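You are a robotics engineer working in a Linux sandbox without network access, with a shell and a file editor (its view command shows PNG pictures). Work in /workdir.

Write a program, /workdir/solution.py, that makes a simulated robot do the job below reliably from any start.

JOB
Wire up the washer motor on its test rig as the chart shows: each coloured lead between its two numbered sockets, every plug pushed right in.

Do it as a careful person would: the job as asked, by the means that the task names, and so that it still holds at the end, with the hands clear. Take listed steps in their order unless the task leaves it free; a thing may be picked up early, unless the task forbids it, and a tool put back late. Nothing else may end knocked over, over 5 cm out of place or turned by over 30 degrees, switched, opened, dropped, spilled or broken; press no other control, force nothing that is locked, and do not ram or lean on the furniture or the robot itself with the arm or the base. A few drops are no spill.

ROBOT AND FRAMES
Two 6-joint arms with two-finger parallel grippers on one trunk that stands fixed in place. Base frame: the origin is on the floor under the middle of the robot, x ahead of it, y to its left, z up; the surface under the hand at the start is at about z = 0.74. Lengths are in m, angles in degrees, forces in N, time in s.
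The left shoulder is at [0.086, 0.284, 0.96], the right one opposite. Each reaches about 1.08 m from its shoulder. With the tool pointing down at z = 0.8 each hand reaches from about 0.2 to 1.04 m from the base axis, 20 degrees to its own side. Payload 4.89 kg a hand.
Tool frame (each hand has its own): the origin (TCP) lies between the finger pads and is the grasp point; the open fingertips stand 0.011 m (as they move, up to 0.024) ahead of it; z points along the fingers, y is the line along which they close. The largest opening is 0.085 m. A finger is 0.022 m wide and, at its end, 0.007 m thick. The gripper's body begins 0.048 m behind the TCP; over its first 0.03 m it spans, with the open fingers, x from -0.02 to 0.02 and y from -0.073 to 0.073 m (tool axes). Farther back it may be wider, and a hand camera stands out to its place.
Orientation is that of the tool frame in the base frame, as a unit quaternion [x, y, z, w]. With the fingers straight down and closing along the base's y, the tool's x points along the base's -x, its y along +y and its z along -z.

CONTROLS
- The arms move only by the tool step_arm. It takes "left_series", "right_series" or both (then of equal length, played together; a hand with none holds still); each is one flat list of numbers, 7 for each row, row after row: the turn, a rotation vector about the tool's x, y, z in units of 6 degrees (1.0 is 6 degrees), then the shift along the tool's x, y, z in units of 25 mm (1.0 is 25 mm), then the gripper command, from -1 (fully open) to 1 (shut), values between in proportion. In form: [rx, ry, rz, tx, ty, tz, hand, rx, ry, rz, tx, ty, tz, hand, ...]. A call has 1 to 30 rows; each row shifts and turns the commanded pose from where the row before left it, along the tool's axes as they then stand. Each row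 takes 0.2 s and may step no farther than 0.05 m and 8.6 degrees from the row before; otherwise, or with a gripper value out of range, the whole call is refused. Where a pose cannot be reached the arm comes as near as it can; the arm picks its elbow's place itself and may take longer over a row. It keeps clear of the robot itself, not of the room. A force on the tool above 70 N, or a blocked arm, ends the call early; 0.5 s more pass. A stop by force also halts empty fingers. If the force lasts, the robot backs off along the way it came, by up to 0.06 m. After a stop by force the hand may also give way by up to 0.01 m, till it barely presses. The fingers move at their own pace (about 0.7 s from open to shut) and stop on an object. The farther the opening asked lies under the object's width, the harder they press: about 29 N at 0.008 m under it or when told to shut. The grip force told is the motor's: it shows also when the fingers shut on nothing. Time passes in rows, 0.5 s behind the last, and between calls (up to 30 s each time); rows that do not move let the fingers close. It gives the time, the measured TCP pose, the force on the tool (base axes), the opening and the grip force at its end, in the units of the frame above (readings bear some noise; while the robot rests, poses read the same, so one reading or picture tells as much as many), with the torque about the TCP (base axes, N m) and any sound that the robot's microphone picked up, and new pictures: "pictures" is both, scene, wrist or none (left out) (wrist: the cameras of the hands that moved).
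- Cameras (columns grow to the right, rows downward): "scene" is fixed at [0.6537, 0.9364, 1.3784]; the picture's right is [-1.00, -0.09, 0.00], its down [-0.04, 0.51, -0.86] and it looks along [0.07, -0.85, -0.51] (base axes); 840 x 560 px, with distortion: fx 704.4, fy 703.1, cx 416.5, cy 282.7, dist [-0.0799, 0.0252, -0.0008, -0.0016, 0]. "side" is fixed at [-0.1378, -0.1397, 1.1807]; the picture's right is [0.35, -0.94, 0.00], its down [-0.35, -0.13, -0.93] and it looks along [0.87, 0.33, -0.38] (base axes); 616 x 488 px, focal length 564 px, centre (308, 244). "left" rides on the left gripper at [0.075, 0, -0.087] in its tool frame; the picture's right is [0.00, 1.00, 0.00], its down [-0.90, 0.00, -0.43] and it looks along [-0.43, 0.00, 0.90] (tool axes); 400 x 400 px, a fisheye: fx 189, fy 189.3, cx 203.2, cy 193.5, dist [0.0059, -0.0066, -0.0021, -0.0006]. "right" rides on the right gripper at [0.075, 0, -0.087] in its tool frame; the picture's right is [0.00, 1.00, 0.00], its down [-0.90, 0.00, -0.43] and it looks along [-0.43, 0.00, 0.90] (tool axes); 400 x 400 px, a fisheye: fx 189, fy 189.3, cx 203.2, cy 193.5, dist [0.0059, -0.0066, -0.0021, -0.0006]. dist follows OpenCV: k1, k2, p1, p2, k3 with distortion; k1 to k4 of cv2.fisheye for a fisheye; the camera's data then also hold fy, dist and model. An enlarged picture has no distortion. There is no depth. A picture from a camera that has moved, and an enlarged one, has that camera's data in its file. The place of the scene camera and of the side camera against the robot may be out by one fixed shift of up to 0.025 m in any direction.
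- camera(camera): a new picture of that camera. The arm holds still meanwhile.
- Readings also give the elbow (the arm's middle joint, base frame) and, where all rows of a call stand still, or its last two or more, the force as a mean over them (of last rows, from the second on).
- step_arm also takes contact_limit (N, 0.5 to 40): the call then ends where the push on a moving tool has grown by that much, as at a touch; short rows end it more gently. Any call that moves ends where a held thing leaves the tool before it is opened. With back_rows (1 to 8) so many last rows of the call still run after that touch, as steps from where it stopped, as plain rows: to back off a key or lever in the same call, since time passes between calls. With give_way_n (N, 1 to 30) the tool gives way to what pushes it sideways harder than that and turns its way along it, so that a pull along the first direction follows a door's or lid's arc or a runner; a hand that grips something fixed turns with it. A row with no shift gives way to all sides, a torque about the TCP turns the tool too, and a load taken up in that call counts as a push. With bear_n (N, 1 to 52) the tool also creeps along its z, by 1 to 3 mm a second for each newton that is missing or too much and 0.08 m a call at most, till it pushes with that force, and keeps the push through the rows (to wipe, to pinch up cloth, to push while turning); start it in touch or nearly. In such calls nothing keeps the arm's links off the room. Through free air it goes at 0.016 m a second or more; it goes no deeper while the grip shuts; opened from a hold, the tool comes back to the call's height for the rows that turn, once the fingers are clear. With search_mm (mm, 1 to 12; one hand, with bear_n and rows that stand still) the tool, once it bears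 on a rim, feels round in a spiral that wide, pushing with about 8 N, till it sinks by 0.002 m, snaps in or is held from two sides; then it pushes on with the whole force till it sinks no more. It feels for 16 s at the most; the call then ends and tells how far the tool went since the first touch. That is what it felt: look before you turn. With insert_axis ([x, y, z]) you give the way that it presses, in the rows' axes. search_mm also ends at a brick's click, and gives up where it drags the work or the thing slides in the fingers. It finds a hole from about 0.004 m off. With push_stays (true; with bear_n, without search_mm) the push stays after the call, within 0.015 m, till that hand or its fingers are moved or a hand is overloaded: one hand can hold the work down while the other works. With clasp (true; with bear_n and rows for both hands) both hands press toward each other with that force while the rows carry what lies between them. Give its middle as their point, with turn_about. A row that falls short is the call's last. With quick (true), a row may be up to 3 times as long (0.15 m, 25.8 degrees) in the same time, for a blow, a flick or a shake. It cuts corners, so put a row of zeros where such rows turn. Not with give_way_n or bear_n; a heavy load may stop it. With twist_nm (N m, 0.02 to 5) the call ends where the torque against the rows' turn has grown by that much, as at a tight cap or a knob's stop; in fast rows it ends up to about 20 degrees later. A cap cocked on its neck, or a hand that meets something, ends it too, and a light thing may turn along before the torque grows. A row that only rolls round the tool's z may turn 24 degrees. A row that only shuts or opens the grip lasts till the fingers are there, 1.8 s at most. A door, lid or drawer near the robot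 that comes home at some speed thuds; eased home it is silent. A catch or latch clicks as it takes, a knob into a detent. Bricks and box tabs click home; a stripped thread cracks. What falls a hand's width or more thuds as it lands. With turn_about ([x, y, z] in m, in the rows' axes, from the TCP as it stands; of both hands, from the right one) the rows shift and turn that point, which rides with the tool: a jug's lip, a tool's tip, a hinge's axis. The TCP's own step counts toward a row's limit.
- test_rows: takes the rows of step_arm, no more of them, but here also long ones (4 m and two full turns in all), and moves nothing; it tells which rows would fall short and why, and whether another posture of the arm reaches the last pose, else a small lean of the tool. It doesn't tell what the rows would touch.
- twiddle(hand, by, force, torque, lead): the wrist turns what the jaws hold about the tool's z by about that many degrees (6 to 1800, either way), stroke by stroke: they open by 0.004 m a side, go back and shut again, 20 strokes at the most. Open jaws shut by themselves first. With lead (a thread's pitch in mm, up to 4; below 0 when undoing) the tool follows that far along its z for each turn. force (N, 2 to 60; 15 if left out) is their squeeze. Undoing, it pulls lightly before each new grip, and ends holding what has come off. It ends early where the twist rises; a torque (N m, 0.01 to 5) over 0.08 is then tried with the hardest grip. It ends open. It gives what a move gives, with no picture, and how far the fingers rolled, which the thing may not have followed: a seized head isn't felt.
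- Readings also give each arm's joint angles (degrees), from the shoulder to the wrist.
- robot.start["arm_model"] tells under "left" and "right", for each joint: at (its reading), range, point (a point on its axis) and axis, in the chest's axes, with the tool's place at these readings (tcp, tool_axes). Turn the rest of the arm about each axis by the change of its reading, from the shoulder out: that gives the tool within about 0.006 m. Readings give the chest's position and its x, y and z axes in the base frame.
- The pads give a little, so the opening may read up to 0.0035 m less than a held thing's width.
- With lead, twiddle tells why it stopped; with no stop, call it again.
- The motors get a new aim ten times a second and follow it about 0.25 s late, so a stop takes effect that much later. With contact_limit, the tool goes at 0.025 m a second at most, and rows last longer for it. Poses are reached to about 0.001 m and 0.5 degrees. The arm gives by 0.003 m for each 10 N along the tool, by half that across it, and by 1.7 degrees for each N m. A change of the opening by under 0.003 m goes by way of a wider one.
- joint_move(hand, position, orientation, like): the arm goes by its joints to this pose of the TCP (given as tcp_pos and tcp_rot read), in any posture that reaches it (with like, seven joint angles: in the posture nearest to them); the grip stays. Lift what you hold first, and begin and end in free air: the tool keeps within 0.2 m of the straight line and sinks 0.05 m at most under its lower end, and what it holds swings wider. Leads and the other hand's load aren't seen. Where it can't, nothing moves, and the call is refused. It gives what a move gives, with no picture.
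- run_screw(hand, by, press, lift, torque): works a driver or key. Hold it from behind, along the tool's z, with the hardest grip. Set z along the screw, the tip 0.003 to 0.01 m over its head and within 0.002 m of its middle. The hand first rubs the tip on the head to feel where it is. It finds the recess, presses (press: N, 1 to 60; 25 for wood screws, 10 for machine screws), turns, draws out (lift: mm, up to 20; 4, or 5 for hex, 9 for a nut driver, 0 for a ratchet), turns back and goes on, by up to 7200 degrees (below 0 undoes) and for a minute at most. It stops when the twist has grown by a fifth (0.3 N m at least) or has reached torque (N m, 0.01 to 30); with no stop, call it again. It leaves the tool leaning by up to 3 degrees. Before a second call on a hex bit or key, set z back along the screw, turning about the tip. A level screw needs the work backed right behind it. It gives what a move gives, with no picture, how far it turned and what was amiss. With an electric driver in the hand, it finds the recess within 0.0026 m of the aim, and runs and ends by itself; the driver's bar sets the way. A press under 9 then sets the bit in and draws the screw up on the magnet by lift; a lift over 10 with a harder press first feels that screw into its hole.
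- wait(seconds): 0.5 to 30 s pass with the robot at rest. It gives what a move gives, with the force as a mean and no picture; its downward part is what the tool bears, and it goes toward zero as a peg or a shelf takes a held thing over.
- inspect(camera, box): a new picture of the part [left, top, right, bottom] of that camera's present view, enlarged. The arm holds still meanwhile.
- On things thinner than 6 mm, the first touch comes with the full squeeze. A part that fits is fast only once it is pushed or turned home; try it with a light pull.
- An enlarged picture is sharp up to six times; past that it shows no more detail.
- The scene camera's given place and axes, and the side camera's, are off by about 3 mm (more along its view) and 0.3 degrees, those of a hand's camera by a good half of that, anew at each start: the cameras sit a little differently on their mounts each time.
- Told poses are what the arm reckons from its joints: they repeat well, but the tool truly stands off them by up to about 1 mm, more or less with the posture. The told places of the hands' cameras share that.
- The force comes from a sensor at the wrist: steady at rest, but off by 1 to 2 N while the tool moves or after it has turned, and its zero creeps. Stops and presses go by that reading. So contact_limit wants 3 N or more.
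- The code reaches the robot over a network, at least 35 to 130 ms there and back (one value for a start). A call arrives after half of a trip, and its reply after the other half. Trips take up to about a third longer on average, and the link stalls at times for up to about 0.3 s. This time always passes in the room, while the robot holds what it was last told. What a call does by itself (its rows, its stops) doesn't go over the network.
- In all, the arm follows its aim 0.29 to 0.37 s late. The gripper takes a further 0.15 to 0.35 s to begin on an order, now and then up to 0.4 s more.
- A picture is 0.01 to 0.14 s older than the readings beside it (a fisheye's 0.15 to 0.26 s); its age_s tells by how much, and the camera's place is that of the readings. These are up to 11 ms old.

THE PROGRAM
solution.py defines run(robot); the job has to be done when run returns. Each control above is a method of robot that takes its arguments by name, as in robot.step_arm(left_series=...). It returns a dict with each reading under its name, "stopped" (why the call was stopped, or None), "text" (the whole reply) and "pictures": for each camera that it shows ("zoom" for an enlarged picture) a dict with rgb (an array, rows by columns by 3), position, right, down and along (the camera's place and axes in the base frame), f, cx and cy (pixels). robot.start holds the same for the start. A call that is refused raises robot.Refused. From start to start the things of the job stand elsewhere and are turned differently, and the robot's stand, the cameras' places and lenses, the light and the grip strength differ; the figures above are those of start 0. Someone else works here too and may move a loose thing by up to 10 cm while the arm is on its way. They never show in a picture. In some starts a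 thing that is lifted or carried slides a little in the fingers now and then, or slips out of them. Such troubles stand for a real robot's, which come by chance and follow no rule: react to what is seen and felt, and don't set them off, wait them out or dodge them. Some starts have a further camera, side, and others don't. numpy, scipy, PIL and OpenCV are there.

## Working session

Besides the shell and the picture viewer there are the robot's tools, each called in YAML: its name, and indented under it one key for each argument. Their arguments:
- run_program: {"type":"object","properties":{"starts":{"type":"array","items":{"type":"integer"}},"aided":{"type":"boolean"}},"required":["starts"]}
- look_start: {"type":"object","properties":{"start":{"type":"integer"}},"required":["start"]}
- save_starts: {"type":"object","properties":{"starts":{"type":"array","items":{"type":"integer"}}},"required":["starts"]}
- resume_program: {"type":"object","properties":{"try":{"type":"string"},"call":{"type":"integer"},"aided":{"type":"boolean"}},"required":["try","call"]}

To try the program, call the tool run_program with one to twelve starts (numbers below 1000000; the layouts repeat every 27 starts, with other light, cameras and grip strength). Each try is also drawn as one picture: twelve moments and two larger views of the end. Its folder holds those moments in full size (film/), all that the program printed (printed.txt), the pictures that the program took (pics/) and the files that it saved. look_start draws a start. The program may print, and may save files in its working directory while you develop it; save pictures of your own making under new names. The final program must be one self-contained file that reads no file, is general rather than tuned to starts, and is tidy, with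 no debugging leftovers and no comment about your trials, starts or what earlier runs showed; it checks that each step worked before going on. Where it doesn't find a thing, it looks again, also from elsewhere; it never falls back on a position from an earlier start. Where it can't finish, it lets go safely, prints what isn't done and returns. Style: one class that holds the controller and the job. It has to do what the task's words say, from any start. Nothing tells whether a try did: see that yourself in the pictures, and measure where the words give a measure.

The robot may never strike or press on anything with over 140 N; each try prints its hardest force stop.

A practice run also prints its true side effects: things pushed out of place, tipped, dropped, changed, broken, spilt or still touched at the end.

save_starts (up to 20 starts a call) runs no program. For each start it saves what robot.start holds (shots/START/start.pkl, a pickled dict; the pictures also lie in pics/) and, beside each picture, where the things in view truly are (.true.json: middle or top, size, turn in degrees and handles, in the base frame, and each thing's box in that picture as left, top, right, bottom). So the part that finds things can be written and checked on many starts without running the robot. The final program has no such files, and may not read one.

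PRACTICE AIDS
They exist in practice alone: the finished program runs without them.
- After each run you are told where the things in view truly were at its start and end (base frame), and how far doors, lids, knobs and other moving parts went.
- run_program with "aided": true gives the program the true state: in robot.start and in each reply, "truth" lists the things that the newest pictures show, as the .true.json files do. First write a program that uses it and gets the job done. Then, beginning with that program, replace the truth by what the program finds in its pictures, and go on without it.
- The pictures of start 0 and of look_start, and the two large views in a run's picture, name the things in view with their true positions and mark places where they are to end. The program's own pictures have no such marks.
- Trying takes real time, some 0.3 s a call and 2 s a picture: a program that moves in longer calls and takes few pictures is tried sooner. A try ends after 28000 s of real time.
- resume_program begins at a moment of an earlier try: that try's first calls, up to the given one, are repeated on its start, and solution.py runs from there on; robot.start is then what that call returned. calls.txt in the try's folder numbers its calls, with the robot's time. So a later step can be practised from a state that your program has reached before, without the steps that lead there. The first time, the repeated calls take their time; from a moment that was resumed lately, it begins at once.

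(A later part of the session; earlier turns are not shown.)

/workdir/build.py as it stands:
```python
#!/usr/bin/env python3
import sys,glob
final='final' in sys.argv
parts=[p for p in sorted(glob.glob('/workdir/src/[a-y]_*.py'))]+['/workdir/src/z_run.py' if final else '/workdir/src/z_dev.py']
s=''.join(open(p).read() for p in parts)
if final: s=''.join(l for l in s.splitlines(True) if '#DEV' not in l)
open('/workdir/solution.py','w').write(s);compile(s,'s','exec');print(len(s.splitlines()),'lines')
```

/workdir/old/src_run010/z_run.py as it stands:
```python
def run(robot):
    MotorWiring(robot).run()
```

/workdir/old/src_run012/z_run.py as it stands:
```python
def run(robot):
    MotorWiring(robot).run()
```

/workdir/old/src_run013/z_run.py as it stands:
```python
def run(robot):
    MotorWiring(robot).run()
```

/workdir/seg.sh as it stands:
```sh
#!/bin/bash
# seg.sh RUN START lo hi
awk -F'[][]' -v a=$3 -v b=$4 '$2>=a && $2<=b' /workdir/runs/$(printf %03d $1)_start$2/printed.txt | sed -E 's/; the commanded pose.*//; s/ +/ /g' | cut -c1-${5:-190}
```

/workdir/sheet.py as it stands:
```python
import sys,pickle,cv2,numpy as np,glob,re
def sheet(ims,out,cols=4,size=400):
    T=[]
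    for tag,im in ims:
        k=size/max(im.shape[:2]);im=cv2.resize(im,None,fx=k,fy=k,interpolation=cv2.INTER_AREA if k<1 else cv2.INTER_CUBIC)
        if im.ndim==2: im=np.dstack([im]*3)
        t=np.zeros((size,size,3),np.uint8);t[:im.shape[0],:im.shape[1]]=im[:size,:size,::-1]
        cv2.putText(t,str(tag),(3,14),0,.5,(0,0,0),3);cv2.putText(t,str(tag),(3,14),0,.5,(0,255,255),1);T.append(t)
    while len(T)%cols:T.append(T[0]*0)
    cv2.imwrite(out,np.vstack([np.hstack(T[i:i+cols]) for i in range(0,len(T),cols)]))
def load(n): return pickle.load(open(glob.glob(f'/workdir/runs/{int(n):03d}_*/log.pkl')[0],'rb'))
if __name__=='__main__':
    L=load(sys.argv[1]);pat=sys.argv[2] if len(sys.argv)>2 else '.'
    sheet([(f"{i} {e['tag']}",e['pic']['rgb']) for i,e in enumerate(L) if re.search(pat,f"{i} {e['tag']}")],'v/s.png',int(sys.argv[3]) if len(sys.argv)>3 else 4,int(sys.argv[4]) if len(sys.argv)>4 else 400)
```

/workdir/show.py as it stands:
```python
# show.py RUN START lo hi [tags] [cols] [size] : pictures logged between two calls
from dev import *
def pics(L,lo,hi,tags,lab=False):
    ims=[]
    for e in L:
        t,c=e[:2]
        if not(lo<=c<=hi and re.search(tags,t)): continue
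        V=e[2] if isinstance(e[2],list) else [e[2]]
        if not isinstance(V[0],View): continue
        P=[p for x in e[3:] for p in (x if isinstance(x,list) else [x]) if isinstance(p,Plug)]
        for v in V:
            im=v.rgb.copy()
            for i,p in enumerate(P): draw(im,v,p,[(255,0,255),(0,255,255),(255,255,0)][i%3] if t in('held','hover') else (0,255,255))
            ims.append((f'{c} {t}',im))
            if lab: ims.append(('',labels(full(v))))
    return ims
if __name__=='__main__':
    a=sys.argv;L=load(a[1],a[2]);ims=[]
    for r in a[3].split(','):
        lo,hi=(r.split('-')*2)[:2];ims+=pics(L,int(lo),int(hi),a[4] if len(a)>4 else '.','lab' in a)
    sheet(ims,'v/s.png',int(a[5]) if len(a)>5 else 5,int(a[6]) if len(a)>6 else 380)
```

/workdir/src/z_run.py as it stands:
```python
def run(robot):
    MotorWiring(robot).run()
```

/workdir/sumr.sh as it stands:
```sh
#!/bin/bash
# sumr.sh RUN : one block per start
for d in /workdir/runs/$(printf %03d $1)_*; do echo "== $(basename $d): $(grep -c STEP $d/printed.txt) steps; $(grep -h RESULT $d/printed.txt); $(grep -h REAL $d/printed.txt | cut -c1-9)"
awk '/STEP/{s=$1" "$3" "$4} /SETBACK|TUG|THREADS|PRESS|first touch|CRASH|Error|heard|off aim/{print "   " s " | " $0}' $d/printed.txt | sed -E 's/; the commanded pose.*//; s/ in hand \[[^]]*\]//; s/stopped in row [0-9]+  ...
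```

run_program:
  starts: [5,7,8,10,13,17,0,3]

```text
start 5: the program ran to its end; ended at 2687 s after 1346 calls; force stops 1, the hardest at 76 N; side effects: none; picture: runs/016_start5/film.png
truly, at the start (base frame, m): green lead middle [0.775, 0.205, 0.744]; green plug middle [0.864, 0.216, 0.746], turned -96.0 degrees; green plug middle [0.859, 0.175, 0.746], turned -96.0 degrees; black lead middle [0.71, 0.414, 0.742]; black plug middle [0.784, 0.364, 0.746], turned -138.0 degrees; black plug middle [0.753, 0.336, 0.746], turned -138.0 degrees; white lead middle [0.568, 0.18, 0.743]; white plug middle [0.658, 0.186, 0.746], turned -100.0 degrees; white plug middle [0.651, 0.145, 0.746], turned -99.0 degrees; red lead middle [0.85, 0.376, 0.743]; red plug middle [0.884, 0.293, 0.746], turned -172.0 degrees; red plug middle [0.842, 0.287, 0.746], turned -172.0 degrees; blue lead middle [0.399, 0.054, 0.743]; blue plug middle [0.45, -0.02, 0.746], turned -159.0 degrees; blue plug middle [0.411, -0.035, 0.746], turned -159.0 degrees; orange lead middle [0.731, 0.168, 0.744]
truly, at the end (base frame, m): green lead middle [0.886, 0.252, 0.802]; green plug middle [0.908, 0.172, 0.78], turned 38.0 degrees; green plug middle [0.941, 0.205, 0.78], turned -134.0 degrees; black lead middle [0.798, 0.182, 0.766]; black plug middle [0.886, 0.15, 0.78], turned -135.0 degrees; black plug middle [0.83, 0.094, 0.78], turned -135.0 degrees; white lead middle [0.775, 0.159, 0.764]; white plug middle [0.863, 0.127, 0.78], turned -135.0 degrees; white plug middle [0.808, 0.072, 0.78], turned -135.0 degrees; red lead middle [0.696, 0.078, 0.76]; red plug middle [0.785, 0.049, 0.78], turned -135.0 degrees; red plug middle [0.728, -0.004, 0.78], turned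 -135.0 degrees; blue lead middle [0.704, -0.004, 0.785]; blue plug middle [0.762, 0.027, 0.78], turned -135.0 degrees; blue plug middle [0.653, -0.083, 0.78], turned -138.0 degrees; orange lead middle [0.643, 0.007, 0.771]

start 7: the program ran to its end; ended at 1312 s after 658 calls; force stops 0; side effects: none; picture: runs/016_start7/film.png
truly, at the start (base frame, m): green lead middle [0.729, 0.345, 0.743]; green plug middle [0.789, 0.275, 0.746], turned -174.0 degrees; green plug middle [0.747, 0.271, 0.746], turned -174.0 degrees; black lead middle [0.885, 0.4, 0.743]; black plug middle [0.975, 0.392, 0.746], turned -109.0 degrees; black plug middle [0.961, 0.352, 0.746], turned -109.0 degrees; white lead middle [0.606, 0.322, 0.743]; white plug middle [0.661, 0.251, 0.746], turned -156.0 degrees; white plug middle [0.623, 0.234, 0.746], turned -156.0 degrees; red lead middle [0.677, 0.433, 0.743]; red plug middle [0.763, 0.407, 0.746], turned -120.0 degrees; red plug middle [0.742, 0.37, 0.746], turned -120.0 degrees; blue lead middle [0.477, -0.012, 0.743]; blue plug middle [0.514, -0.094, 0.746], turned -169.0 degrees; blue plug middle [0.473, -0.102, 0.746], turned -169.0 degrees; orange lead middle [0.661, 0.189, 0.743]
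truly, at the end (base frame, m): green lead middle [0.852, 0.295, 0.763]; green plug middle [0.941, 0.276, 0.78], turned -135.0 degrees; green plug middle [0.908, 0.243, 0.78], turned -135.0 degrees; black lead middle [0.799, 0.252, 0.763]; black plug middle [0.886, 0.22, 0.78], turned -135.0 degrees; black plug middle [0.83, 0.165, 0.78], turned -135.0 degrees; white lead middle [0.776, 0.23, 0.766]; white plug middle [0.863, 0.198, 0.78], turned -135.0 degrees; white plug middle [0.808, 0.142, 0.78], turned -135.0 degrees; red lead middle [0.698, 0.151, 0.763]; red plug middle [0.785, 0.12, 0.78], turned -135.0 degrees; red plug middle [0.73, 0.065, 0.78], turned -135.0 degrees; blue lead middle [0.653, 0.097, 0.767]; blue plug middle [0.763, 0.097, 0.78], turned -135.0 degrees; blue plug middle [0.652, -0.013, 0.78], turned -135.0 degrees; orange lead middle [0.62, 0.062, 0.761]

start 8: the program ran to its end; ended at 1534 s after 783 calls; force stops 0; side effects: none; picture: runs/016_start8/film.png
truly, at the start (base frame, m): green lead middle [0.879, 0.246, 0.744]; green plug middle [0.925, 0.168, 0.746], turned -163.0 degrees; green plug middle [0.885, 0.156, 0.746], turned -164.0 degrees; black lead middle [0.886, 0.264, 0.744]; black plug middle [0.977, 0.271, 0.746], turned -98.0 degrees; black plug middle [0.969, 0.229, 0.746], turned -100.0 degrees; white lead middle [0.794, 0.173, 0.743]; white plug middle [0.83, 0.091, 0.746], turned -170.0 degrees; white plug middle [0.789, 0.084, 0.746], turned -170.0 degrees; red lead middle [0.727, 0.297, 0.743]; red plug middle [0.817, 0.292, 0.746], turned -107.0 degrees; red plug middle [0.805, 0.251, 0.746], turned -107.0 degrees; blue lead middle [0.462, -0.16, 0.743]; blue plug middle [0.552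, -0.164, 0.746], turned -106.0 degrees; blue plug middle [0.541, -0.204, 0.746], turned -106.0 degrees; orange lead middle [0.697, 0.117, 0.743]
truly, at the end (base frame, m): green lead middle [0.9, 0.213, 0.763]; green plug middle [0.976, 0.169, 0.78], turned -135.0 degrees; green plug middle [0.944, 0.137, 0.78], turned -135.0 degrees; black lead middle [0.833, 0.141, 0.773]; black plug middle [0.921, 0.114, 0.78], turned 45.0 degrees; black plug middle [0.866, 0.059, 0.78], turned 35.0 degrees; white lead middle [0.815, 0.126, 0.761]; white plug middle [0.898, 0.092, 0.78], turned -135.0 degrees; white plug middle [0.843, 0.036, 0.78], turned -135.0 degrees; red lead middle [0.733, 0.046, 0.765]; red plug middle [0.821, 0.014, 0.78], turned -135.0 degrees; red plug middle [0.765, -0.041, 0.78], turned -135.0 degrees; blue lead middle [0.688, -0.009, 0.772]; blue plug middle [0.688, -0.119, 0.78], turned 45.0 degrees; blue plug middle [0.798, -0.009, 0.78], turned 45.0 degrees; orange lead middle [0.667, -0.021, 0.761]

start 10: the program ran to its end; ended at 1555 s after 751 calls; force stops 0; side effects: none; picture: runs/016_start10/film.png
truly, at the start (base frame, m): green lead middle [0.726, 0.426, 0.743]; green plug middle [0.783, 0.356, 0.746], turned -154.0 degrees; green plug middle [0.745, 0.338, 0.746], turned -155.0 degrees; black lead middle [0.785, 0.509, 0.743]; black plug middle [0.875, 0.507, 0.746], turned -105.0 degrees; black plug middle [0.865, 0.466, 0.746], turned -105.0 degrees; white lead middle [0.734, 0.329, 0.743]; white plug middle [0.79, 0.258, 0.746], turned -156.0 degrees; white plug middle [0.751, 0.241, 0.746], turned -156.0 degrees; red lead middle [0.831, 0.439, 0.743]; red plug middle [0.918, 0.415, 0.746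], turned -119.0 degrees; red plug middle [0.898, 0.378, 0.746], turned -119.0 degrees; blue lead middle [0.468, 0.001, 0.743]; blue plug middle [0.53, -0.043, 0.746], turned -117.0 degrees; blue plug middle [0.511, -0.08, 0.746], turned -117.0 degrees; orange lead middle [0.651, 0.274, 0.743]
truly, at the end (base frame, m): green lead middle [0.899, 0.353, 0.765]; green plug middle [0.976, 0.311, 0.78], turned -135.0 degrees; green plug middle [0.944, 0.278, 0.78], turned -135.0 degrees; black lead middle [0.836, 0.285, 0.771]; black plug middle [0.921, 0.256, 0.78], turned 10.0 degrees; black plug middle [0.866, 0.201, 0.78], turned 45.0 degrees; white lead middle [0.812, 0.265, 0.761]; white plug middle [0.898, 0.233, 0.78], turned -135.0 degrees; white plug middle [0.843, 0.178, 0.78], turned -135.0 degrees; red lead middle [0.733, 0.187, 0.763]; red plug middle [0.821, 0.155, 0.78], turned -135.0 degrees; red plug middle [0.765, 0.1, 0.78], turned -135.0 degrees; blue lead middle [0.698, 0.134, 0.761]; blue plug middle [0.798, 0.133, 0.78], turned -135.0 degrees; blue plug middle [0.688, 0.022, 0.78], turned -135.0 degrees; orange lead middle [0.667, 0.121, 0.764]

start 13: the program ran to its end; ended at 1332 s after 654 calls; force stops 0; side effects: none; picture: runs/016_start13/film.png
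truly, at the start (base frame, m): green lead middle [0.734, 0.249, 0.743]; green plug middle [0.794, 0.183, 0.746], turned -151.0 degrees; green plug middle [0.757, 0.162, 0.746], turned -151.0 degrees; black lead middle [0.869, 0.414, 0.743]; black plug middle [0.901, 0.33, 0.746], turned -172.0 degrees; black plug middle [0.859, 0.324, 0.746], turned -173.0 degrees; white lead middle [0.721, 0.14, 0.743]; white plug middle [0.788, 0.08, 0.746], turned -145.0 degrees; white plug middle [0.754, 0.056, 0.746], turned -145.0 degrees; red lead middle [0.843, 0.335, 0.743]; red plug middle [0.89, 0.258, 0.746], turned -162.0 degrees; red plug middle [0.85, 0.245, 0.746], turned -162.0 degrees; blue lead middle [0.498, -0.123, 0.743]; blue plug middle [0.557, -0.192, 0.746], turned -153.0 degrees; blue plug middle [0.519, -0.211, 0.746], turned -153.0 degrees; orange lead middle [0.634, 0.033, 0.743]
truly, at the end (base frame, m): green lead middle [0.9, 0.213, 0.763]; green plug middle [0.976, 0.169, 0.78], turned -135.0 degrees; green plug middle [0.944, 0.137, 0.78], turned -135.0 degrees; black lead middle [0.835, 0.146, 0.762]; black plug middle [0.921, 0.114, 0.78], turned -135.0 degrees; black plug middle [0.866, 0.059, 0.78], turned -135.0 degrees; white lead middle [0.811, 0.124, 0.764]; white plug middle [0.898, 0.092, 0.78], turned -135.0 degrees; white plug middle [0.843, 0.036, 0.78], turned -135.0 degrees; red lead middle [0.735, 0.046, 0.762]; red plug middle [0.821, 0.014, 0.78], turned -135.0 degrees; red plug middle [0.765, -0.041, 0.78], turned -135.0 degrees; blue lead middle [0.689, -0.009, 0.779]; blue plug middle [0.798, -0.009, 0.78], turned -135.0 degrees; blue plug middle [0.687, -0.119, 0.78], turned -135.0 degrees; orange lead middle [0.664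, -0.023, 0.769]

start 17: the program ran to its end; ended at 1296 s after 657 calls; force stops 0; side effects: none; picture: runs/016_start17/film.png
truly, at the start (base frame, m): green lead middle [0.677, 0.25, 0.743]; green plug middle [0.766, 0.233, 0.746], turned -114.0 degrees; green plug middle [0.748, 0.195, 0.746], turned -114.0 degrees; black lead middle [0.845, 0.449, 0.743]; black plug middle [0.92, 0.4, 0.746], turned -137.0 degrees; black plug middle [0.89, 0.371, 0.746], turned -137.0 degrees; white lead middle [0.668, 0.174, 0.743]; white plug middle [0.749, 0.136, 0.746], turned -128.0 degrees; white plug middle [0.723, 0.103, 0.746], turned -128.0 degrees; red lead middle [0.797, 0.283, 0.743]; red plug middle [0.881, 0.251, 0.746], turned -125.0 degrees; red plug middle [0.857, 0.216, 0.746], turned -125.0 degrees; blue lead middle [0.412, -0.183, 0.743]; blue plug middle [0.501, -0.199, 0.746], turned -114.0 degrees; blue plug middle [0.484, -0.238, 0.746], turned -114.0 degrees; orange lead middle [0.54, -0.026, 0.743]
truly, at the end (base frame, m): green lead middle [0.865, 0.248, 0.762]; green plug middle [0.941, 0.205, 0.78], turned -135.0 degrees; green plug middle [0.908, 0.172, 0.78], turned -135.0 degrees; black lead middle [0.799, 0.182, 0.764]; black plug middle [0.886, 0.15, 0.78], turned -135.0 degrees; black plug middle [0.83, 0.094, 0.78], turned -135.0 degrees; white lead middle [0.776, 0.158, 0.762]; white plug middle [0.863, 0.127, 0.78], turned -135.0 degrees; white plug middle [0.808, 0.072, 0.78], turned -135.0 degrees; red lead middle [0.701, 0.083, 0.761]; red plug middle [0.785, 0.049, 0.78], turned -135.0 degrees; red plug middle [0.73, -0.006, 0.78], turned -135.0 degrees; blue lead middle [0.653, 0.024, 0.762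]; blue plug middle [0.763, 0.026, 0.78], turned -135.0 degrees; blue plug middle [0.652, -0.084, 0.78], turned -135.0 degrees; orange lead middle [0.633, 0.015, 0.761]

start 0: the program ran to its end; ended at 1460 s after 687 calls; force stops 1, the hardest at 139 N; side effects: none; picture: runs/016_start0/film.png
truly, at the start (base frame, m): green lead middle [0.726, 0.241, 0.744]; green plug middle [0.817, 0.213, 0.746], turned -116.0 degrees; green plug middle [0.789, 0.185, 0.746], turned -114.0 degrees; black lead middle [0.929, 0.36, 0.743]; black plug middle [0.999, 0.329, 0.746], turned -106.0 degrees; black plug middle [0.987, 0.288, 0.746], turned -106.0 degrees; white lead middle [0.617, 0.06, 0.743]; white plug middle [0.706, 0.042, 0.746], turned -115.0 degrees; white plug middle [0.688, 0.004, 0.746], turned -115.0 degrees; red lead middle [0.82, 0.349, 0.743]; red plug middle [0.91, 0.351, 0.746], turned -103.0 degrees; red plug middle [0.901, 0.31, 0.746], turned -102.0 degrees; blue lead middle [0.495, -0.072, 0.743]; blue plug middle [0.574, -0.112, 0.746], turned -126.0 degrees; blue plug middle [0.549, -0.146, 0.746], turned -126.0 degrees; orange lead middle [0.735, 0.204, 0.745]
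truly, at the end (base frame, m): green lead middle [0.904, 0.287, 0.763]; green plug middle [0.976, 0.24, 0.78], turned -135.0 degrees; green plug middle [0.944, 0.208, 0.78], turned -135.0 degrees; black lead middle [0.853, 0.227, 0.762]; black plug middle [0.921, 0.185, 0.78], turned -135.0 degrees; black plug middle [0.866, 0.13, 0.78], turned -135.0 degrees; white lead middle [0.815, 0.192, 0.765]; white plug middle [0.898, 0.162, 0.78], turned 45.0 degrees; white plug middle [0.843, 0.107, 0.78], turned 45.0 degrees; red lead middle [0.82, 0.349, 0.743]; red plug middle [0.908, 0.346, 0.746], turned -106.0 degrees; red plug middle [0.901, 0.31, 0.746], turned -102.0 degrees; blue lead middle [0.69, 0.062, 0.766]; blue plug middle [0.798, 0.062, 0.78], turned -135.0 degrees; blue plug middle [0.688, -0.048, 0.78], turned -135.0 degrees; orange lead middle [0.756, 0.166, 0.745]

start 3: the program ran to its end; ended at 1449 s after 749 calls; force stops 0; side effects: none; picture: runs/016_start3/film.png
truly, at the start (base frame, m): green lead middle [0.746, 0.165, 0.743]; green plug middle [0.823, 0.118, 0.746], turned -135.0 degrees; green plug middle [0.793, 0.089, 0.746], turned -135.0 degrees; black lead middle [0.866, 0.235, 0.743]; black plug middle [0.956, 0.225, 0.746], turned -110.0 degrees; black plug middle [0.941, 0.185, 0.746], turned -110.0 degrees; white lead middle [0.704, 0.089, 0.743]; white plug middle [0.755, 0.038, 0.746], turned -123.0 degrees; white plug middle [0.732, 0.003, 0.746], turned -123.0 degrees; red lead middle [0.901, 0.389, 0.743]; red plug middle [0.943, 0.31, 0.746], turned -165.0 degrees; red plug middle [0.903, 0.299, 0.746], turned -165.0 degrees; blue lead middle [0.45, 0.01, 0.743]; blue plug middle [0.537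, -0.015, 0.746], turned -120.0 degrees; blue plug middle [0.516, -0.051, 0.746], turned -119.0 degrees; orange lead middle [0.595, 0.178, 0.743]
truly, at the end (base frame, m): green lead middle [0.936, 0.249, 0.763]; green plug middle [1.011, 0.205, 0.78], turned -135.0 degrees; green plug middle [0.979, 0.172, 0.78], turned -135.0 degrees; black lead middle [0.88, 0.177, 0.764]; black plug middle [0.901, 0.095, 0.78], turned 45.0 degrees; black plug middle [0.956, 0.15, 0.78], turned 45.0 degrees; white lead middle [0.868, 0.169, 0.761]; white plug middle [0.934, 0.127, 0.78], turned -135.0 degrees; white plug middle [0.879, 0.072, 0.78], turned -135.0 degrees; red lead middle [0.769, 0.081, 0.763]; red plug middle [0.856, 0.049, 0.78], turned -135.0 degrees; red plug middle [0.801, -0.006, 0.78], turned -135.0 degrees; blue lead middle [0.724, 0.026, 0.772]; blue plug middle [0.723, -0.084, 0.78], turned 45.0 degrees; blue plug middle [0.833, 0.027, 0.78], turned 45.0 degrees; orange lead middle [0.702, 0.015, 0.764]
```

```bash
cd /workdir && ./build.py; ./sumr.sh 16 135 | grep -v "heard: thud$" | awk '/^==/{k=($2!="016_start5:")} k||/^==/'
```

```text
1235 lines
== 016_start0: 26 steps; [687] RESULT 8 set() 1460.1; REAL 1775
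 [159] white 0 | [174] SETBACK HACK DROP at [-133.3 -334.6 247.3]
 [183] white 0 | [201] SETBACK HACK DROP at [ -97.2 -189.2 124.9]
 [270] white 0 | [285] SETBACK HACK DROP at [-182.5 -112.4 205.2]
 [326] white 1 | [340] SETBACK the plug sits badly in the fingers
 [379] orange 0 | [387] plug [ -83.4 -235.8 5.6] head -50 pitch -2 score 0.88 cost 1.38 open 11 tilt 0 TUG [-21.4 24.8 0. ]
 [379] orange 0 | [390] SETBACK the fingers closed on nothing
 [400] orange 0 | [412] SETBACK the fingers closed on nothing
 [422] yellow 0 | [434] SETBACK the fingers closed on nothing
 [444] yellow 0 | [456] SETBACK the fingers closed on nothing
 [466] purple 0 | [478] SETBACK the fingers closed on nothing
 [488] purple 0 | [500] SETBACK the fingers closed on nothing
 [510] orange 0 | [522] SETBACK the fingers closed on nothing
 [532] yellow 0 | [544] SETBACK the fingers closed on nothing
 [554] yellow 0 | [566] SETBACK the fingers closed on nothing
 [576] purple 0 | [588] SETBACK the fingers closed on nothing
 [598] purple 0 | [610] SETBACK the fingers closed on nothing
 [620] orange 0 | [632] SETBACK the fingers closed on nothing
 [642] red 0 | [654] SETBACK the fingers closed on nothing
 [664] yellow 0 | [676] SETBACK the fingers closed on nothing
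== 016_start10: 23 steps; [751] RESULT 16 set() 1555.1; REAL 1712
 [96] black 0 | [114] SETBACK HACK DROP at [-60.4 -86.9 115.6]
 [123] black 0 | [138] SETBACK HACK DROP at [-174.9 -198.3 276.5]
 [298] red 0 | [313] SETBACK HACK DROP at [-170.8 -11.6 313.6]
 [390] black 0 | [398] plug [-138.7 -152.9 10.8] head -52 pitch 4 score 0.89 cost 1.54 open 11 tilt 0 TUG [-24.6 30.1 -0. ]
 [540] purple 0 | [556] SETBACK HACK DROP at [-162.8 -445.5 350.2]
 [627] purple 0 | [635] plug [-176.3 -448.5 5.6] head 89 pitch -1 score 0.95 cost 1.12 open 11 tilt 0 TUG [ -0. -33.4 -0. ]
 [650] purple 0 | [668] SETBACK HACK DROP at [-118.8 -516.1 131.2]
== 016_start13: 21 steps; [654] RESULT 16 set() 1331.4; REAL 1527
 [275] orange 0 | [293] SETBACK HACK DROP at [ -50.3 -375.9 110.5]
 [302] orange 0 | [318] SETBACK HACK DROP at [-160.6 -294.4 350.2]
 [387] yellow 0 | [402] SETBACK HACK DROP at [-153.4 -542.9 164.8]
 [470] yellow 0 | [486] SETBACK HACK DROP at [-157.9 -545.1 350.1]
 [527] yellow 1 | [542] SETBACK HACK DROP at [ -50.3 -441.9 109.9]
== 016_start17: 21 steps; [657] RESULT 16 set() 1296.4; REAL 1512
 [97] red 0 | [113] SETBACK HACK DROP at [-154.7 -165.7 349.3]
 [243] red 0 | [258] SETBACK HACK DROP at [-179.5 -159.5 343.7]
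 [387] orange 0 | [402] SETBACK HACK DROP at [-179.2 -468.2 348. ]
 [411] orange 0 | [429] SETBACK HACK DROP at [-107.8 -335.4 126.8]
 [470] yellow 1 | [485] SETBACK HACK DROP at [ -89.9 -424.1 110.3]
== 016_start3: 25 steps; [749] RESULT 16 set() 1449.3; REAL 1656
 [36] black 0 | [51] SETBACK HACK DROP at [-149.1 -30.9 279.4]
 [60] black 0 | [68] plug [-128.9 -34.5 5.9] head 10 pitch -7 score 0.93 cost 1.19 open 11 tilt 0 TUG [-61.2 -2.3 0. ]
 [115] green 1 | [130] SETBACK HACK DROP at [-91.5 -63.3 109.6]
 [229] black 0 | [237] plug [-176.2 -26.5 5.7] head 17 pitch -5 score 0.96 cost 1.58 open 11 tilt 0 TUG [-55. -11.9 0. ]
 [252] black 0 | [270] SETBACK HACK DROP at [ -48.9 -154.5 111.1]
 [523] blue 0 | [538] SETBACK HACK DROP at [-180. -534.4 338.8]
 [547] blue 0 | [562] SETBACK HACK DROP at [-194.8 -550.9 276.3]
 [571] blue 0 | [579] plug [-187.1 -540.4 4.9] head 20 pitch 0 score 0.96 cost 1.52 open 11 tilt 0 TUG [-31.4 -11.1 0. ]
 [594] blue 0 | [605] SETBACK something is in the fingers' way
== 016_start5: 28 steps; [1346] RESULT 14 {8, 9} 2686.5; REAL 3268
== 016_start7: 21 steps; [658] RESULT 16 set() 1312.2; REAL 1525
 [277] red 0 | [295] SETBACK HACK DROP at [-119. -292.9 130.3]
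 [397] blue 1 | [412] SETBACK HACK DROP at [ -80.9 -383.6 110.6]
 [449] purple 0 | [464] SETBACK HACK DROP at [-156.9 -440.7 283.1]
 [473] yellow 0 | [488] SETBACK HACK DROP at [-194.8 -585. 234.2]
 [497] yellow 0 | [512] text: heard: thud, thud
 [497] yellow 0 | [513] SETBACK HACK DROP at [-132.3 -381.6 350.2]
== 016_start8: 26 steps; [783] RESULT 16 set() 1534.0; REAL 1757
 [98] white 0 | [116] SETBACK HACK DROP at [ -79.8 -197.6 122.6]
 [125] black 0 | [140] SETBACK HACK DROP at [-154.9 66.3 284.7]
 [149] black 0 | [157] plug [-118.3 53.4 5.3] head -8 pitch -1 score 0.98 cost 1.25 open 11 tilt 0 TUG [-72.9 13.4 0. ]
 [172] black 0 | [180] plug [-190.9 75.7 5.5] head 1 pitch -6 score 0.96 cost 1.56 open 11 tilt 0 TUG [-50.1 1.7 0. ]
 [195] black 0 | [203] plug [-219. 60.3 4.8] head -21 pitch 0 score 0.96 cost 2.42 open 11 tilt 0 TUG [-41.9 16.5 0. ]
 [195] black 0 | [205] SETBACK something is in the fingers' way
 [214] black 0 | [222] plug [-232.5 85.1 6. ] head 7 pitch -1 score 0.98 cost 2.90 open 11 tilt 0 TUG [-32.7 -2.4 -0. ]
 [358] red 0 | [376] SETBACK HACK DROP at [ -59.2 -297.8 113.9]
 [425] black 1 | [438] SETBACK the held thing left the tool
 [477] red 0 | [492] SETBACK HACK DROP at [-134. -297.7 264.2]
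 [561] blue 0 | [576] SETBACK HACK DROP at [-152.2 -540.8 280.6]
```

```bash
cd /workdir && ./seg.sh 16 0 345 425 260; grep -n "force on the tool\|over 70\|blocked" runs/016_start0/printed.txt | cut -c1-250 | head; sed -n '360,392p' runs/016_start0/calls.txt | tr '\n' ';'
```

```text
[351] STEP white 1 [-199.4 -238.3 5.5] score 0.98 loose 9+7 t 735.9
[359] plug [-200.5 -237.9 5.9] head -111 pitch -0 score 1.01 cost 0.00 open 18 in hand [-14.5 0. 25.7] tilt 15 
[361] hover [-1. -0.1 -0. ] 1.07
[362] down [-0.2 -0.2 0.5] [-0.8 1.2 0.9]
[363] shut 0.012 29.3 [-0.5 0.1 1.3]
[365] held [ 0.5 0.3 -0.3] [-0. 0.4 1.9] 0.88 w 0.012
[367] enter 6 [-12.3 0.2 0.1] [-0.4 -1.6 -1.3]
[368] push [ 0.2 0. -0.4] [-15.1 -2.3 -0.2] True
[379] order 0.20
[379] STEP orange 0 [ -83.1 -237.4 5.5] score 0.79 loose 8+8 t 790.0
[387] plug [ -83.4 -235.8 5.6] head -50 pitch -2 score 0.88 cost 1.38 open 11 in hand [-46.7 -1.5 19.9] tilt 0 TUG [-21.4 24.8 0. ]
[389] down [ 0.7 -0. 2.4] [1.7 0.1 5. ]
[390] text: stopped in row 1 (left hand): the force on the tool passed its limit at 139 N (the readings are from after the stop)
[390] shut 0.0 0.1 [2.5 0.6 1.4]
[390] SETBACK the fingers closed on nothing
[400] order 1.33
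[400] STEP orange 0 [ -27.9 -237.5 5.5] score 0.88 loose 8+8 t 837.2
[408] plug [ -27.6 -236.3 6.3] head -11 pitch 1 score 0.77 cost 0.27 open 18 in hand [-14.5 0. 25.7] tilt 16 
[410] hover [-0. -0.2 0.1] 1.00
[411] down [-0.2 -0.5 0.1] [-0.4 -1.1 -0.1]
[412] shut 0.0 0.1 [-0.8 -1.6 -0.4]
[412] SETBACK the fingers closed on nothing
[422] order 1.41
[422] STEP yellow 0 [-175.4 -580.4 5.5] score 0.90 loose 8+8 t 884.0
119:[390]    text: stopped in row 1 (left hand): the force on the tool passed its limit at 139 N (the readings are from after the stop); the commanded pose is now the measured one
360 754.2 s step_arm;361 754.4 s inspect;362 757.8 s step_arm;363 759.5 s step_arm;364 765.3 s step_arm;365 765.4 s inspect;366 767.5 s step_arm;367 769.7 s step_arm;368 772.2 s step_arm;369 773.8 s step_arm;370 775.6 s step_arm;371 779.4 s step_arm;372 782.4 s step_arm;373 782.5 s inspect;374 785.0 s step_arm;375 785.1 s inspect;376 787.5 s step_arm;377 787.6 s inspect;378 790.0 s step_arm;379 790.1 s inspect;380 794.8 s step_arm;381 794.9 s inspect;382 797.2 s step_arm;383 797.3 s inspect;384 799.8 s step_arm;385 799.8 s inspect;386 802.3 s step_arm;387 802.4 s inspect;388 807.5 s step_arm;389 810.7 s step_arm;390 812.2 s step_arm;391 818.4 s step_arm;392 821.6 s step_arm;
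```

```bash
cd /workdir && ./sumr.sh 16 150 | grep -v "heard: thud$" | awk '/^==/{k=($2=="016_start5:")} k' | head -50
```

```text
== 016_start5: 28 steps; [1346] RESULT 14 {8, 9} 2686.5; REAL 3268
 [97] orange 0 | [112] SETBACK HACK DROP at [-140.3 -180.4 275.7]
 [121] red 0 | [137] SETBACK HACK DROP at [-168. -91.8 350.3]
 [146] green 0 | [161] SETBACK HACK DROP at [-130.2 -68.1 216.4]
 [202] green 1 | [220] text: the left tool went since the first touch: [-0.001, -0.0012, -0.0064]
 [202] green 1 | [228] SETBACK the fingers do not hold the plug by its barrel
 [335] red 0 | [353] SETBACK HACK DROP at [ -69.5 -296.6 116.7]
 [492] orange 0 | [510] SETBACK HACK DROP at [ -75.3 -296. 132.2]
 [519] orange 0 | [527] plug [-115.6 -383.1 6. ] head 177 pitch -14 score 0.93 cost 3.07 open 18 tilt 1 THREADS 
 [519] orange 0 | [532] SETBACK the force on the tool changed by as much as was asked
 [543] orange 0 | [580] SETBACK the plug does not go into its socket
 [597] orange 0 | [634] SETBACK the plug does not go into its socket
 [651] orange 0 | [688] SETBACK the plug does not go into its socket
 [767] orange 0 | [804] SETBACK the plug does not go into its socket
 [821] orange 0 | [858] SETBACK the plug does not go into its socket
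 [981] yellow 1 | [1019] PRESS 9
 [981] yellow 1 | [1027] PRESS 10
 [981] yellow 1 | [1041] PRESS 9
 [981] yellow 1 | [1049] PRESS 10
 [981] yellow 1 | [1063] PRESS 9
 [981] yellow 1 | [1071] PRESS 10
 [981] yellow 1 | [1085] PRESS 9
 [981] yellow 1 | [1093] PRESS 10
 [981] yellow 1 | [1107] PRESS 9
 [981] yellow 1 | [1115] PRESS 10
 [981] yellow 1 | [1129] PRESS 9
 [981] yellow 1 | [1137] PRESS 10
 [981] yellow 1 | [1151] PRESS 9
 [981] yellow 1 | [1159] PRESS 10
 [981] yellow 1 | [1173] PRESS 9
 [981] yellow 1 | [1181] PRESS 10
 [981] yellow 1 | [1195] PRESS 9
 [981] yellow 1 | [1203] PRESS 10
 [981] yellow 1 | [1217] PRESS 9
 [981] yellow 1 | [1225] PRESS 10
 [981] yellow 1 | [1239] PRESS 9
 [981] yellow 1 | [1247] PRESS 10
 [981] yellow 1 | [1261] PRESS 9
 [981] yellow 1 | [1269] PRESS 10
 [981] yellow 1 | [1283] PRESS 9
 [981] yellow 1 | [1291] PRESS 10
 [981] yellow 1 | [1305] PRESS 9
 [981] yellow 1 | [1313] PRESS 10
```

```bash
cd /workdir && cat multi.py; python3 multi.py 16 4 480 0:387-387:examine 0:408-408:examine 0:410-410:hover 0:432-432:hover 0:361-361:hover 0:365-365:held
```

```text
# multi.py RUN cols size START:lo-hi:tags[:index] ...
from show import *
ims=[]
for a in sys.argv[4:]:
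    s,r,t,*k=a.split(':');lo,hi=(r.split('-')*2)[:2]
    P=[(f's{s} {n}',i) for n,i in pics(load(sys.argv[1],s),int(lo),int(hi),t)]
    ims+=[P[int(j)] for j in k[0].split(',')] if k else P
sheet(ims,'v/s.png',int(sys.argv[2]),int(sys.argv[3]))
```

View /workdir/v/s.png

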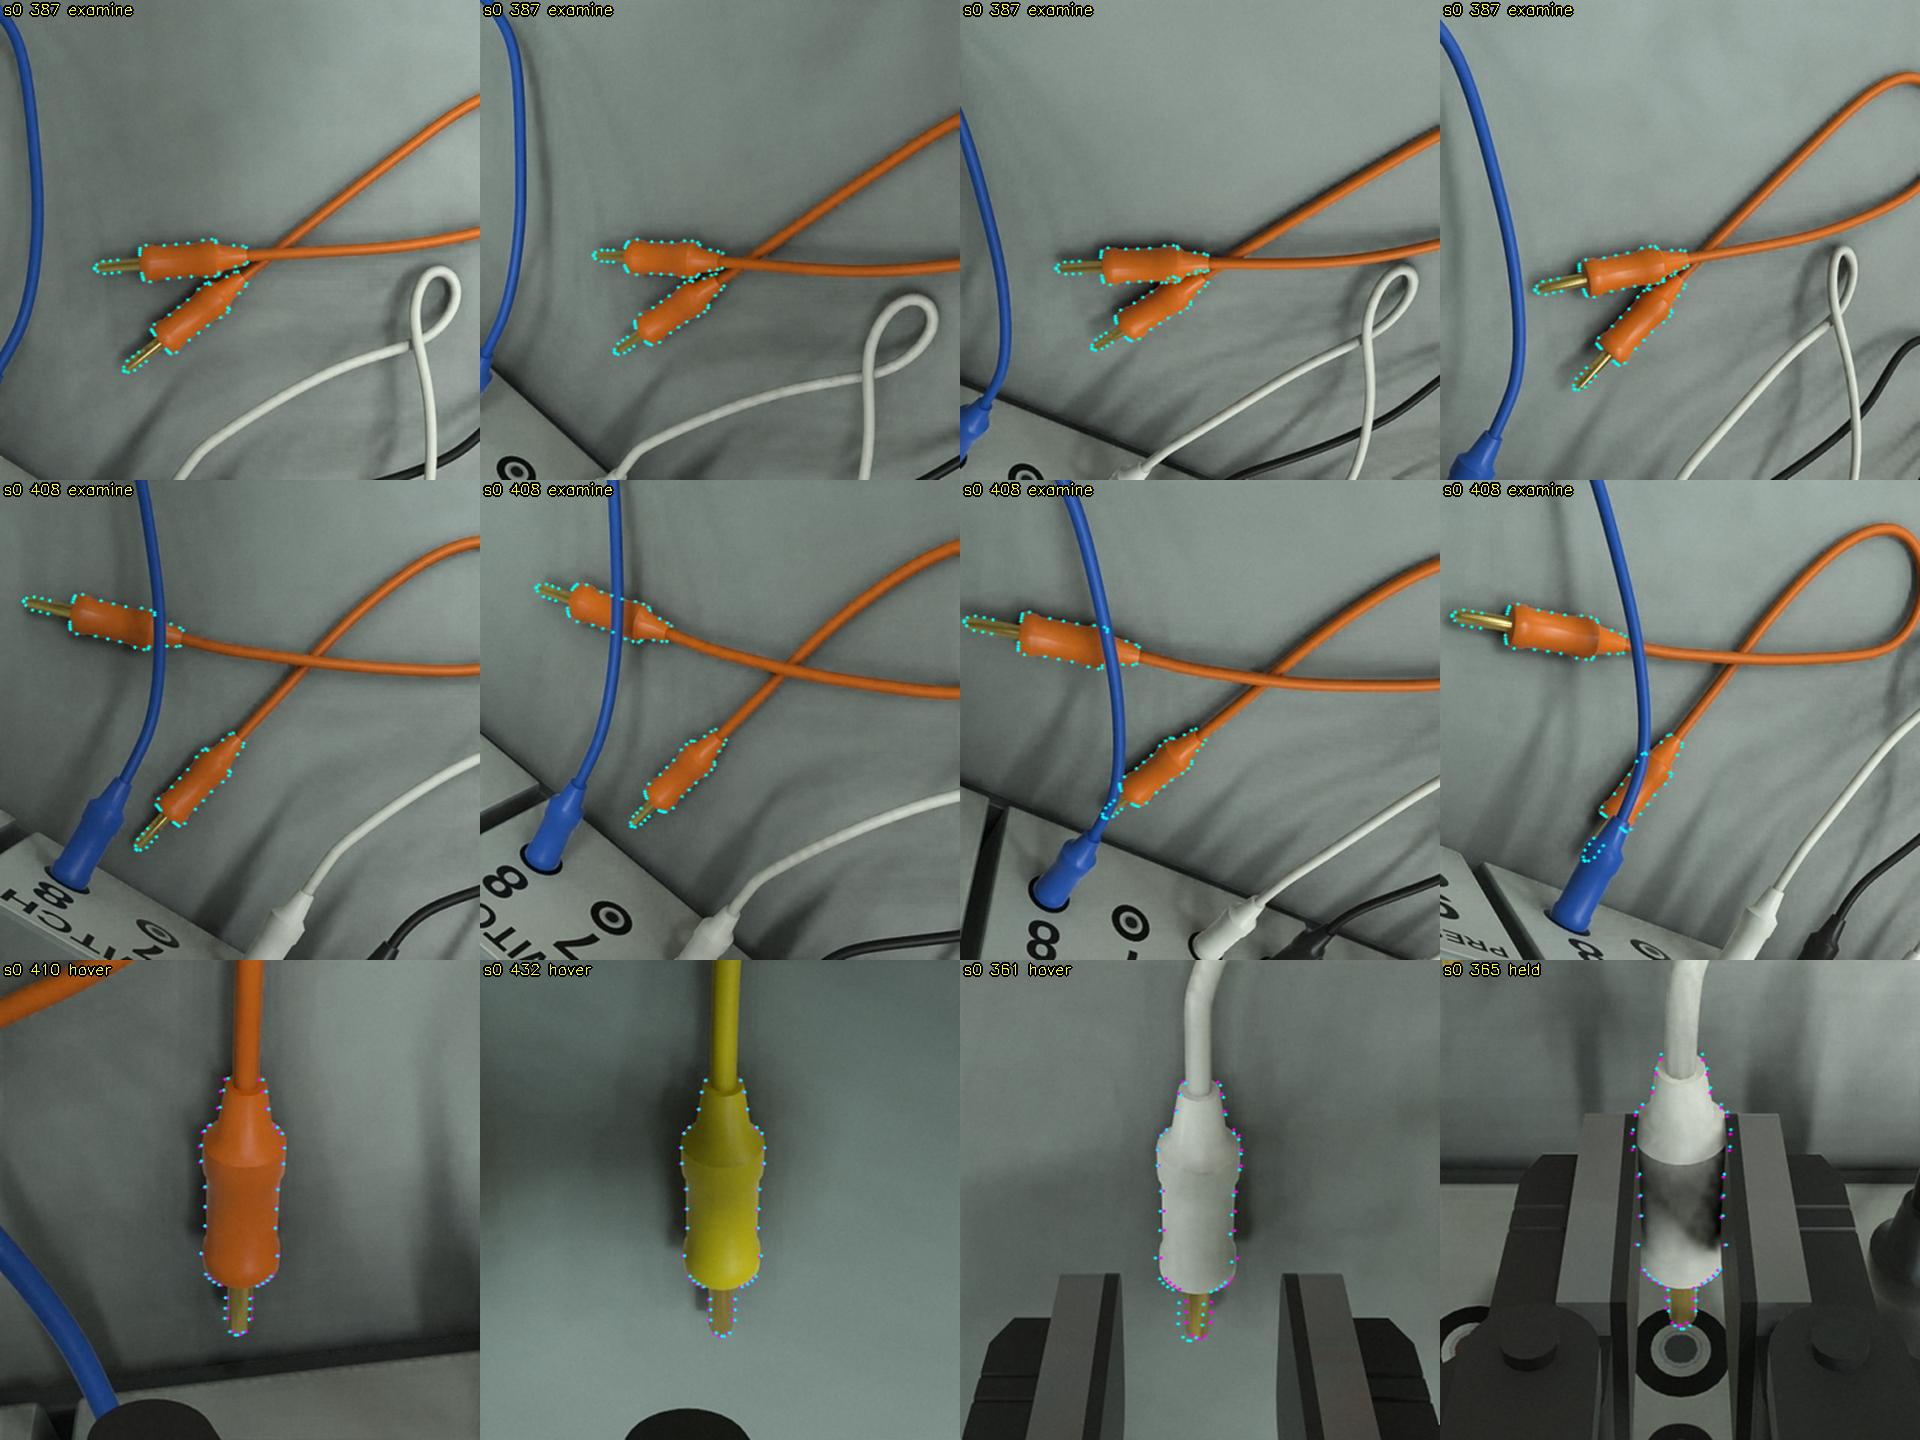

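```bash
cd /workdir && ls runs/016_start0/film | tr '\n' ' '; python3 - <<'E'
import cv2,glob,numpy as np
from sheet import sheet
fs=sorted(glob.glob('runs/016_start0/film/*'))
sheet([(f[-14:],cv2.imread(f)[...,::-1]) for f in fs[8:12]],'v/f.png',2,800)
E
./seg.sh 16 5 519 580 150 | grep -v " gap " | head -40; grep -n "passed its limit" runs/016_start5/printed.txt | cut -c1-200;  python3 multi.py 16 4 480 5:527-527:examine:0,2 5:550-570:held,enter 5:1010-1019:check
```

```text
00_0s.png 01_35s.png 02_96s.png 03_137s.png 04_225s.png 05_320s.png 06_509s.png 07_720s.png 08_890s.png 09_1045s.png 10_1295s.png 11_1460s.png [519] order 1.91
[519] STEP orange 0 [-115.7 -384.4 5.5] score 0.80 loose 6+10 t 1050.9
[527] plug [-115.6 -383.1 6. ] head 177 pitch -14 score 0.93 cost 3.07 open 18 in hand [-14.5 0. 25.7] tilt 1 THREADS 
[529] hover [ 0. 0.1 -0. ] 1.00
[530] down [ 0.5 -0.2 -0.1] [-3.8 4.3 -0.1]
[531] shut 0.0116 34.4 [-3.8 4.2 -0.1]
[531] hoist [-195. -276. 5.5] 11 50
[532] text: stopped in row 23 (left hand): the force on the tool changed by as much as was asked
[532] SETBACK stopped in row 23 (left hand): the force on the tool changed by as much as was asked
[543] order 0.00
[543] STEP orange 0 [-127.6 -422.6 5.5] score 0.81 loose 6+10 t 1112.7
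[551] plug [-127.3 -421.7 5.8] head -78 pitch -1 score 0.98 cost 0.00 open 18 in hand [-14.5 -0. 25.7] tilt 14 
[553] hover [-0.1 0.4 0.1] 1.00
[554] down [ 0.3 -0.1 0. ] [ 1.1 -3.7 -1.3]
[555] shut 0.0116 34.3 [ 1.5 -4. -1.1]
[555] hoist [-205. -380. 5.5] 10 42
[560] held [-0.6 0.2 0.2] [-0. 0.3 1.3] 0.93 w 0.0116
[562] enter 10 [-12.1 0.2 0.1] [-1.2 5. 2. ]
[563] push [-1.7 0.1 0.2] [-19.9 3.1 4.1] False
[567] held [-0.6 -0. 0.7] [-0. -0. 0.2] 0.94 w 0.0116
[569] enter 10 [-11.6 0.1 0.5] [-2. -0.6 2.7]
[570] push [-2.2 0.3 0.9] [-19.6 -0.7 5.3] False
[574] held [-0.1 -0.1 -0.1] [-0. -0.1 0. ] 0.94 w 0.0116
[576] enter 10 [-12. 0.1 0.5] [-2.9 -0.5 1.3]
[577] push [-2.5 0.1 0.6] [-23.4 -0.7 5.6] False
[580] SETBACK the plug does not go into its socket
74:[226]    text: stopped in row 3 (left hand): the force on the tool passed its limit at 76 N (the readings are from after the stop); the commanded pose is now the measured one
```

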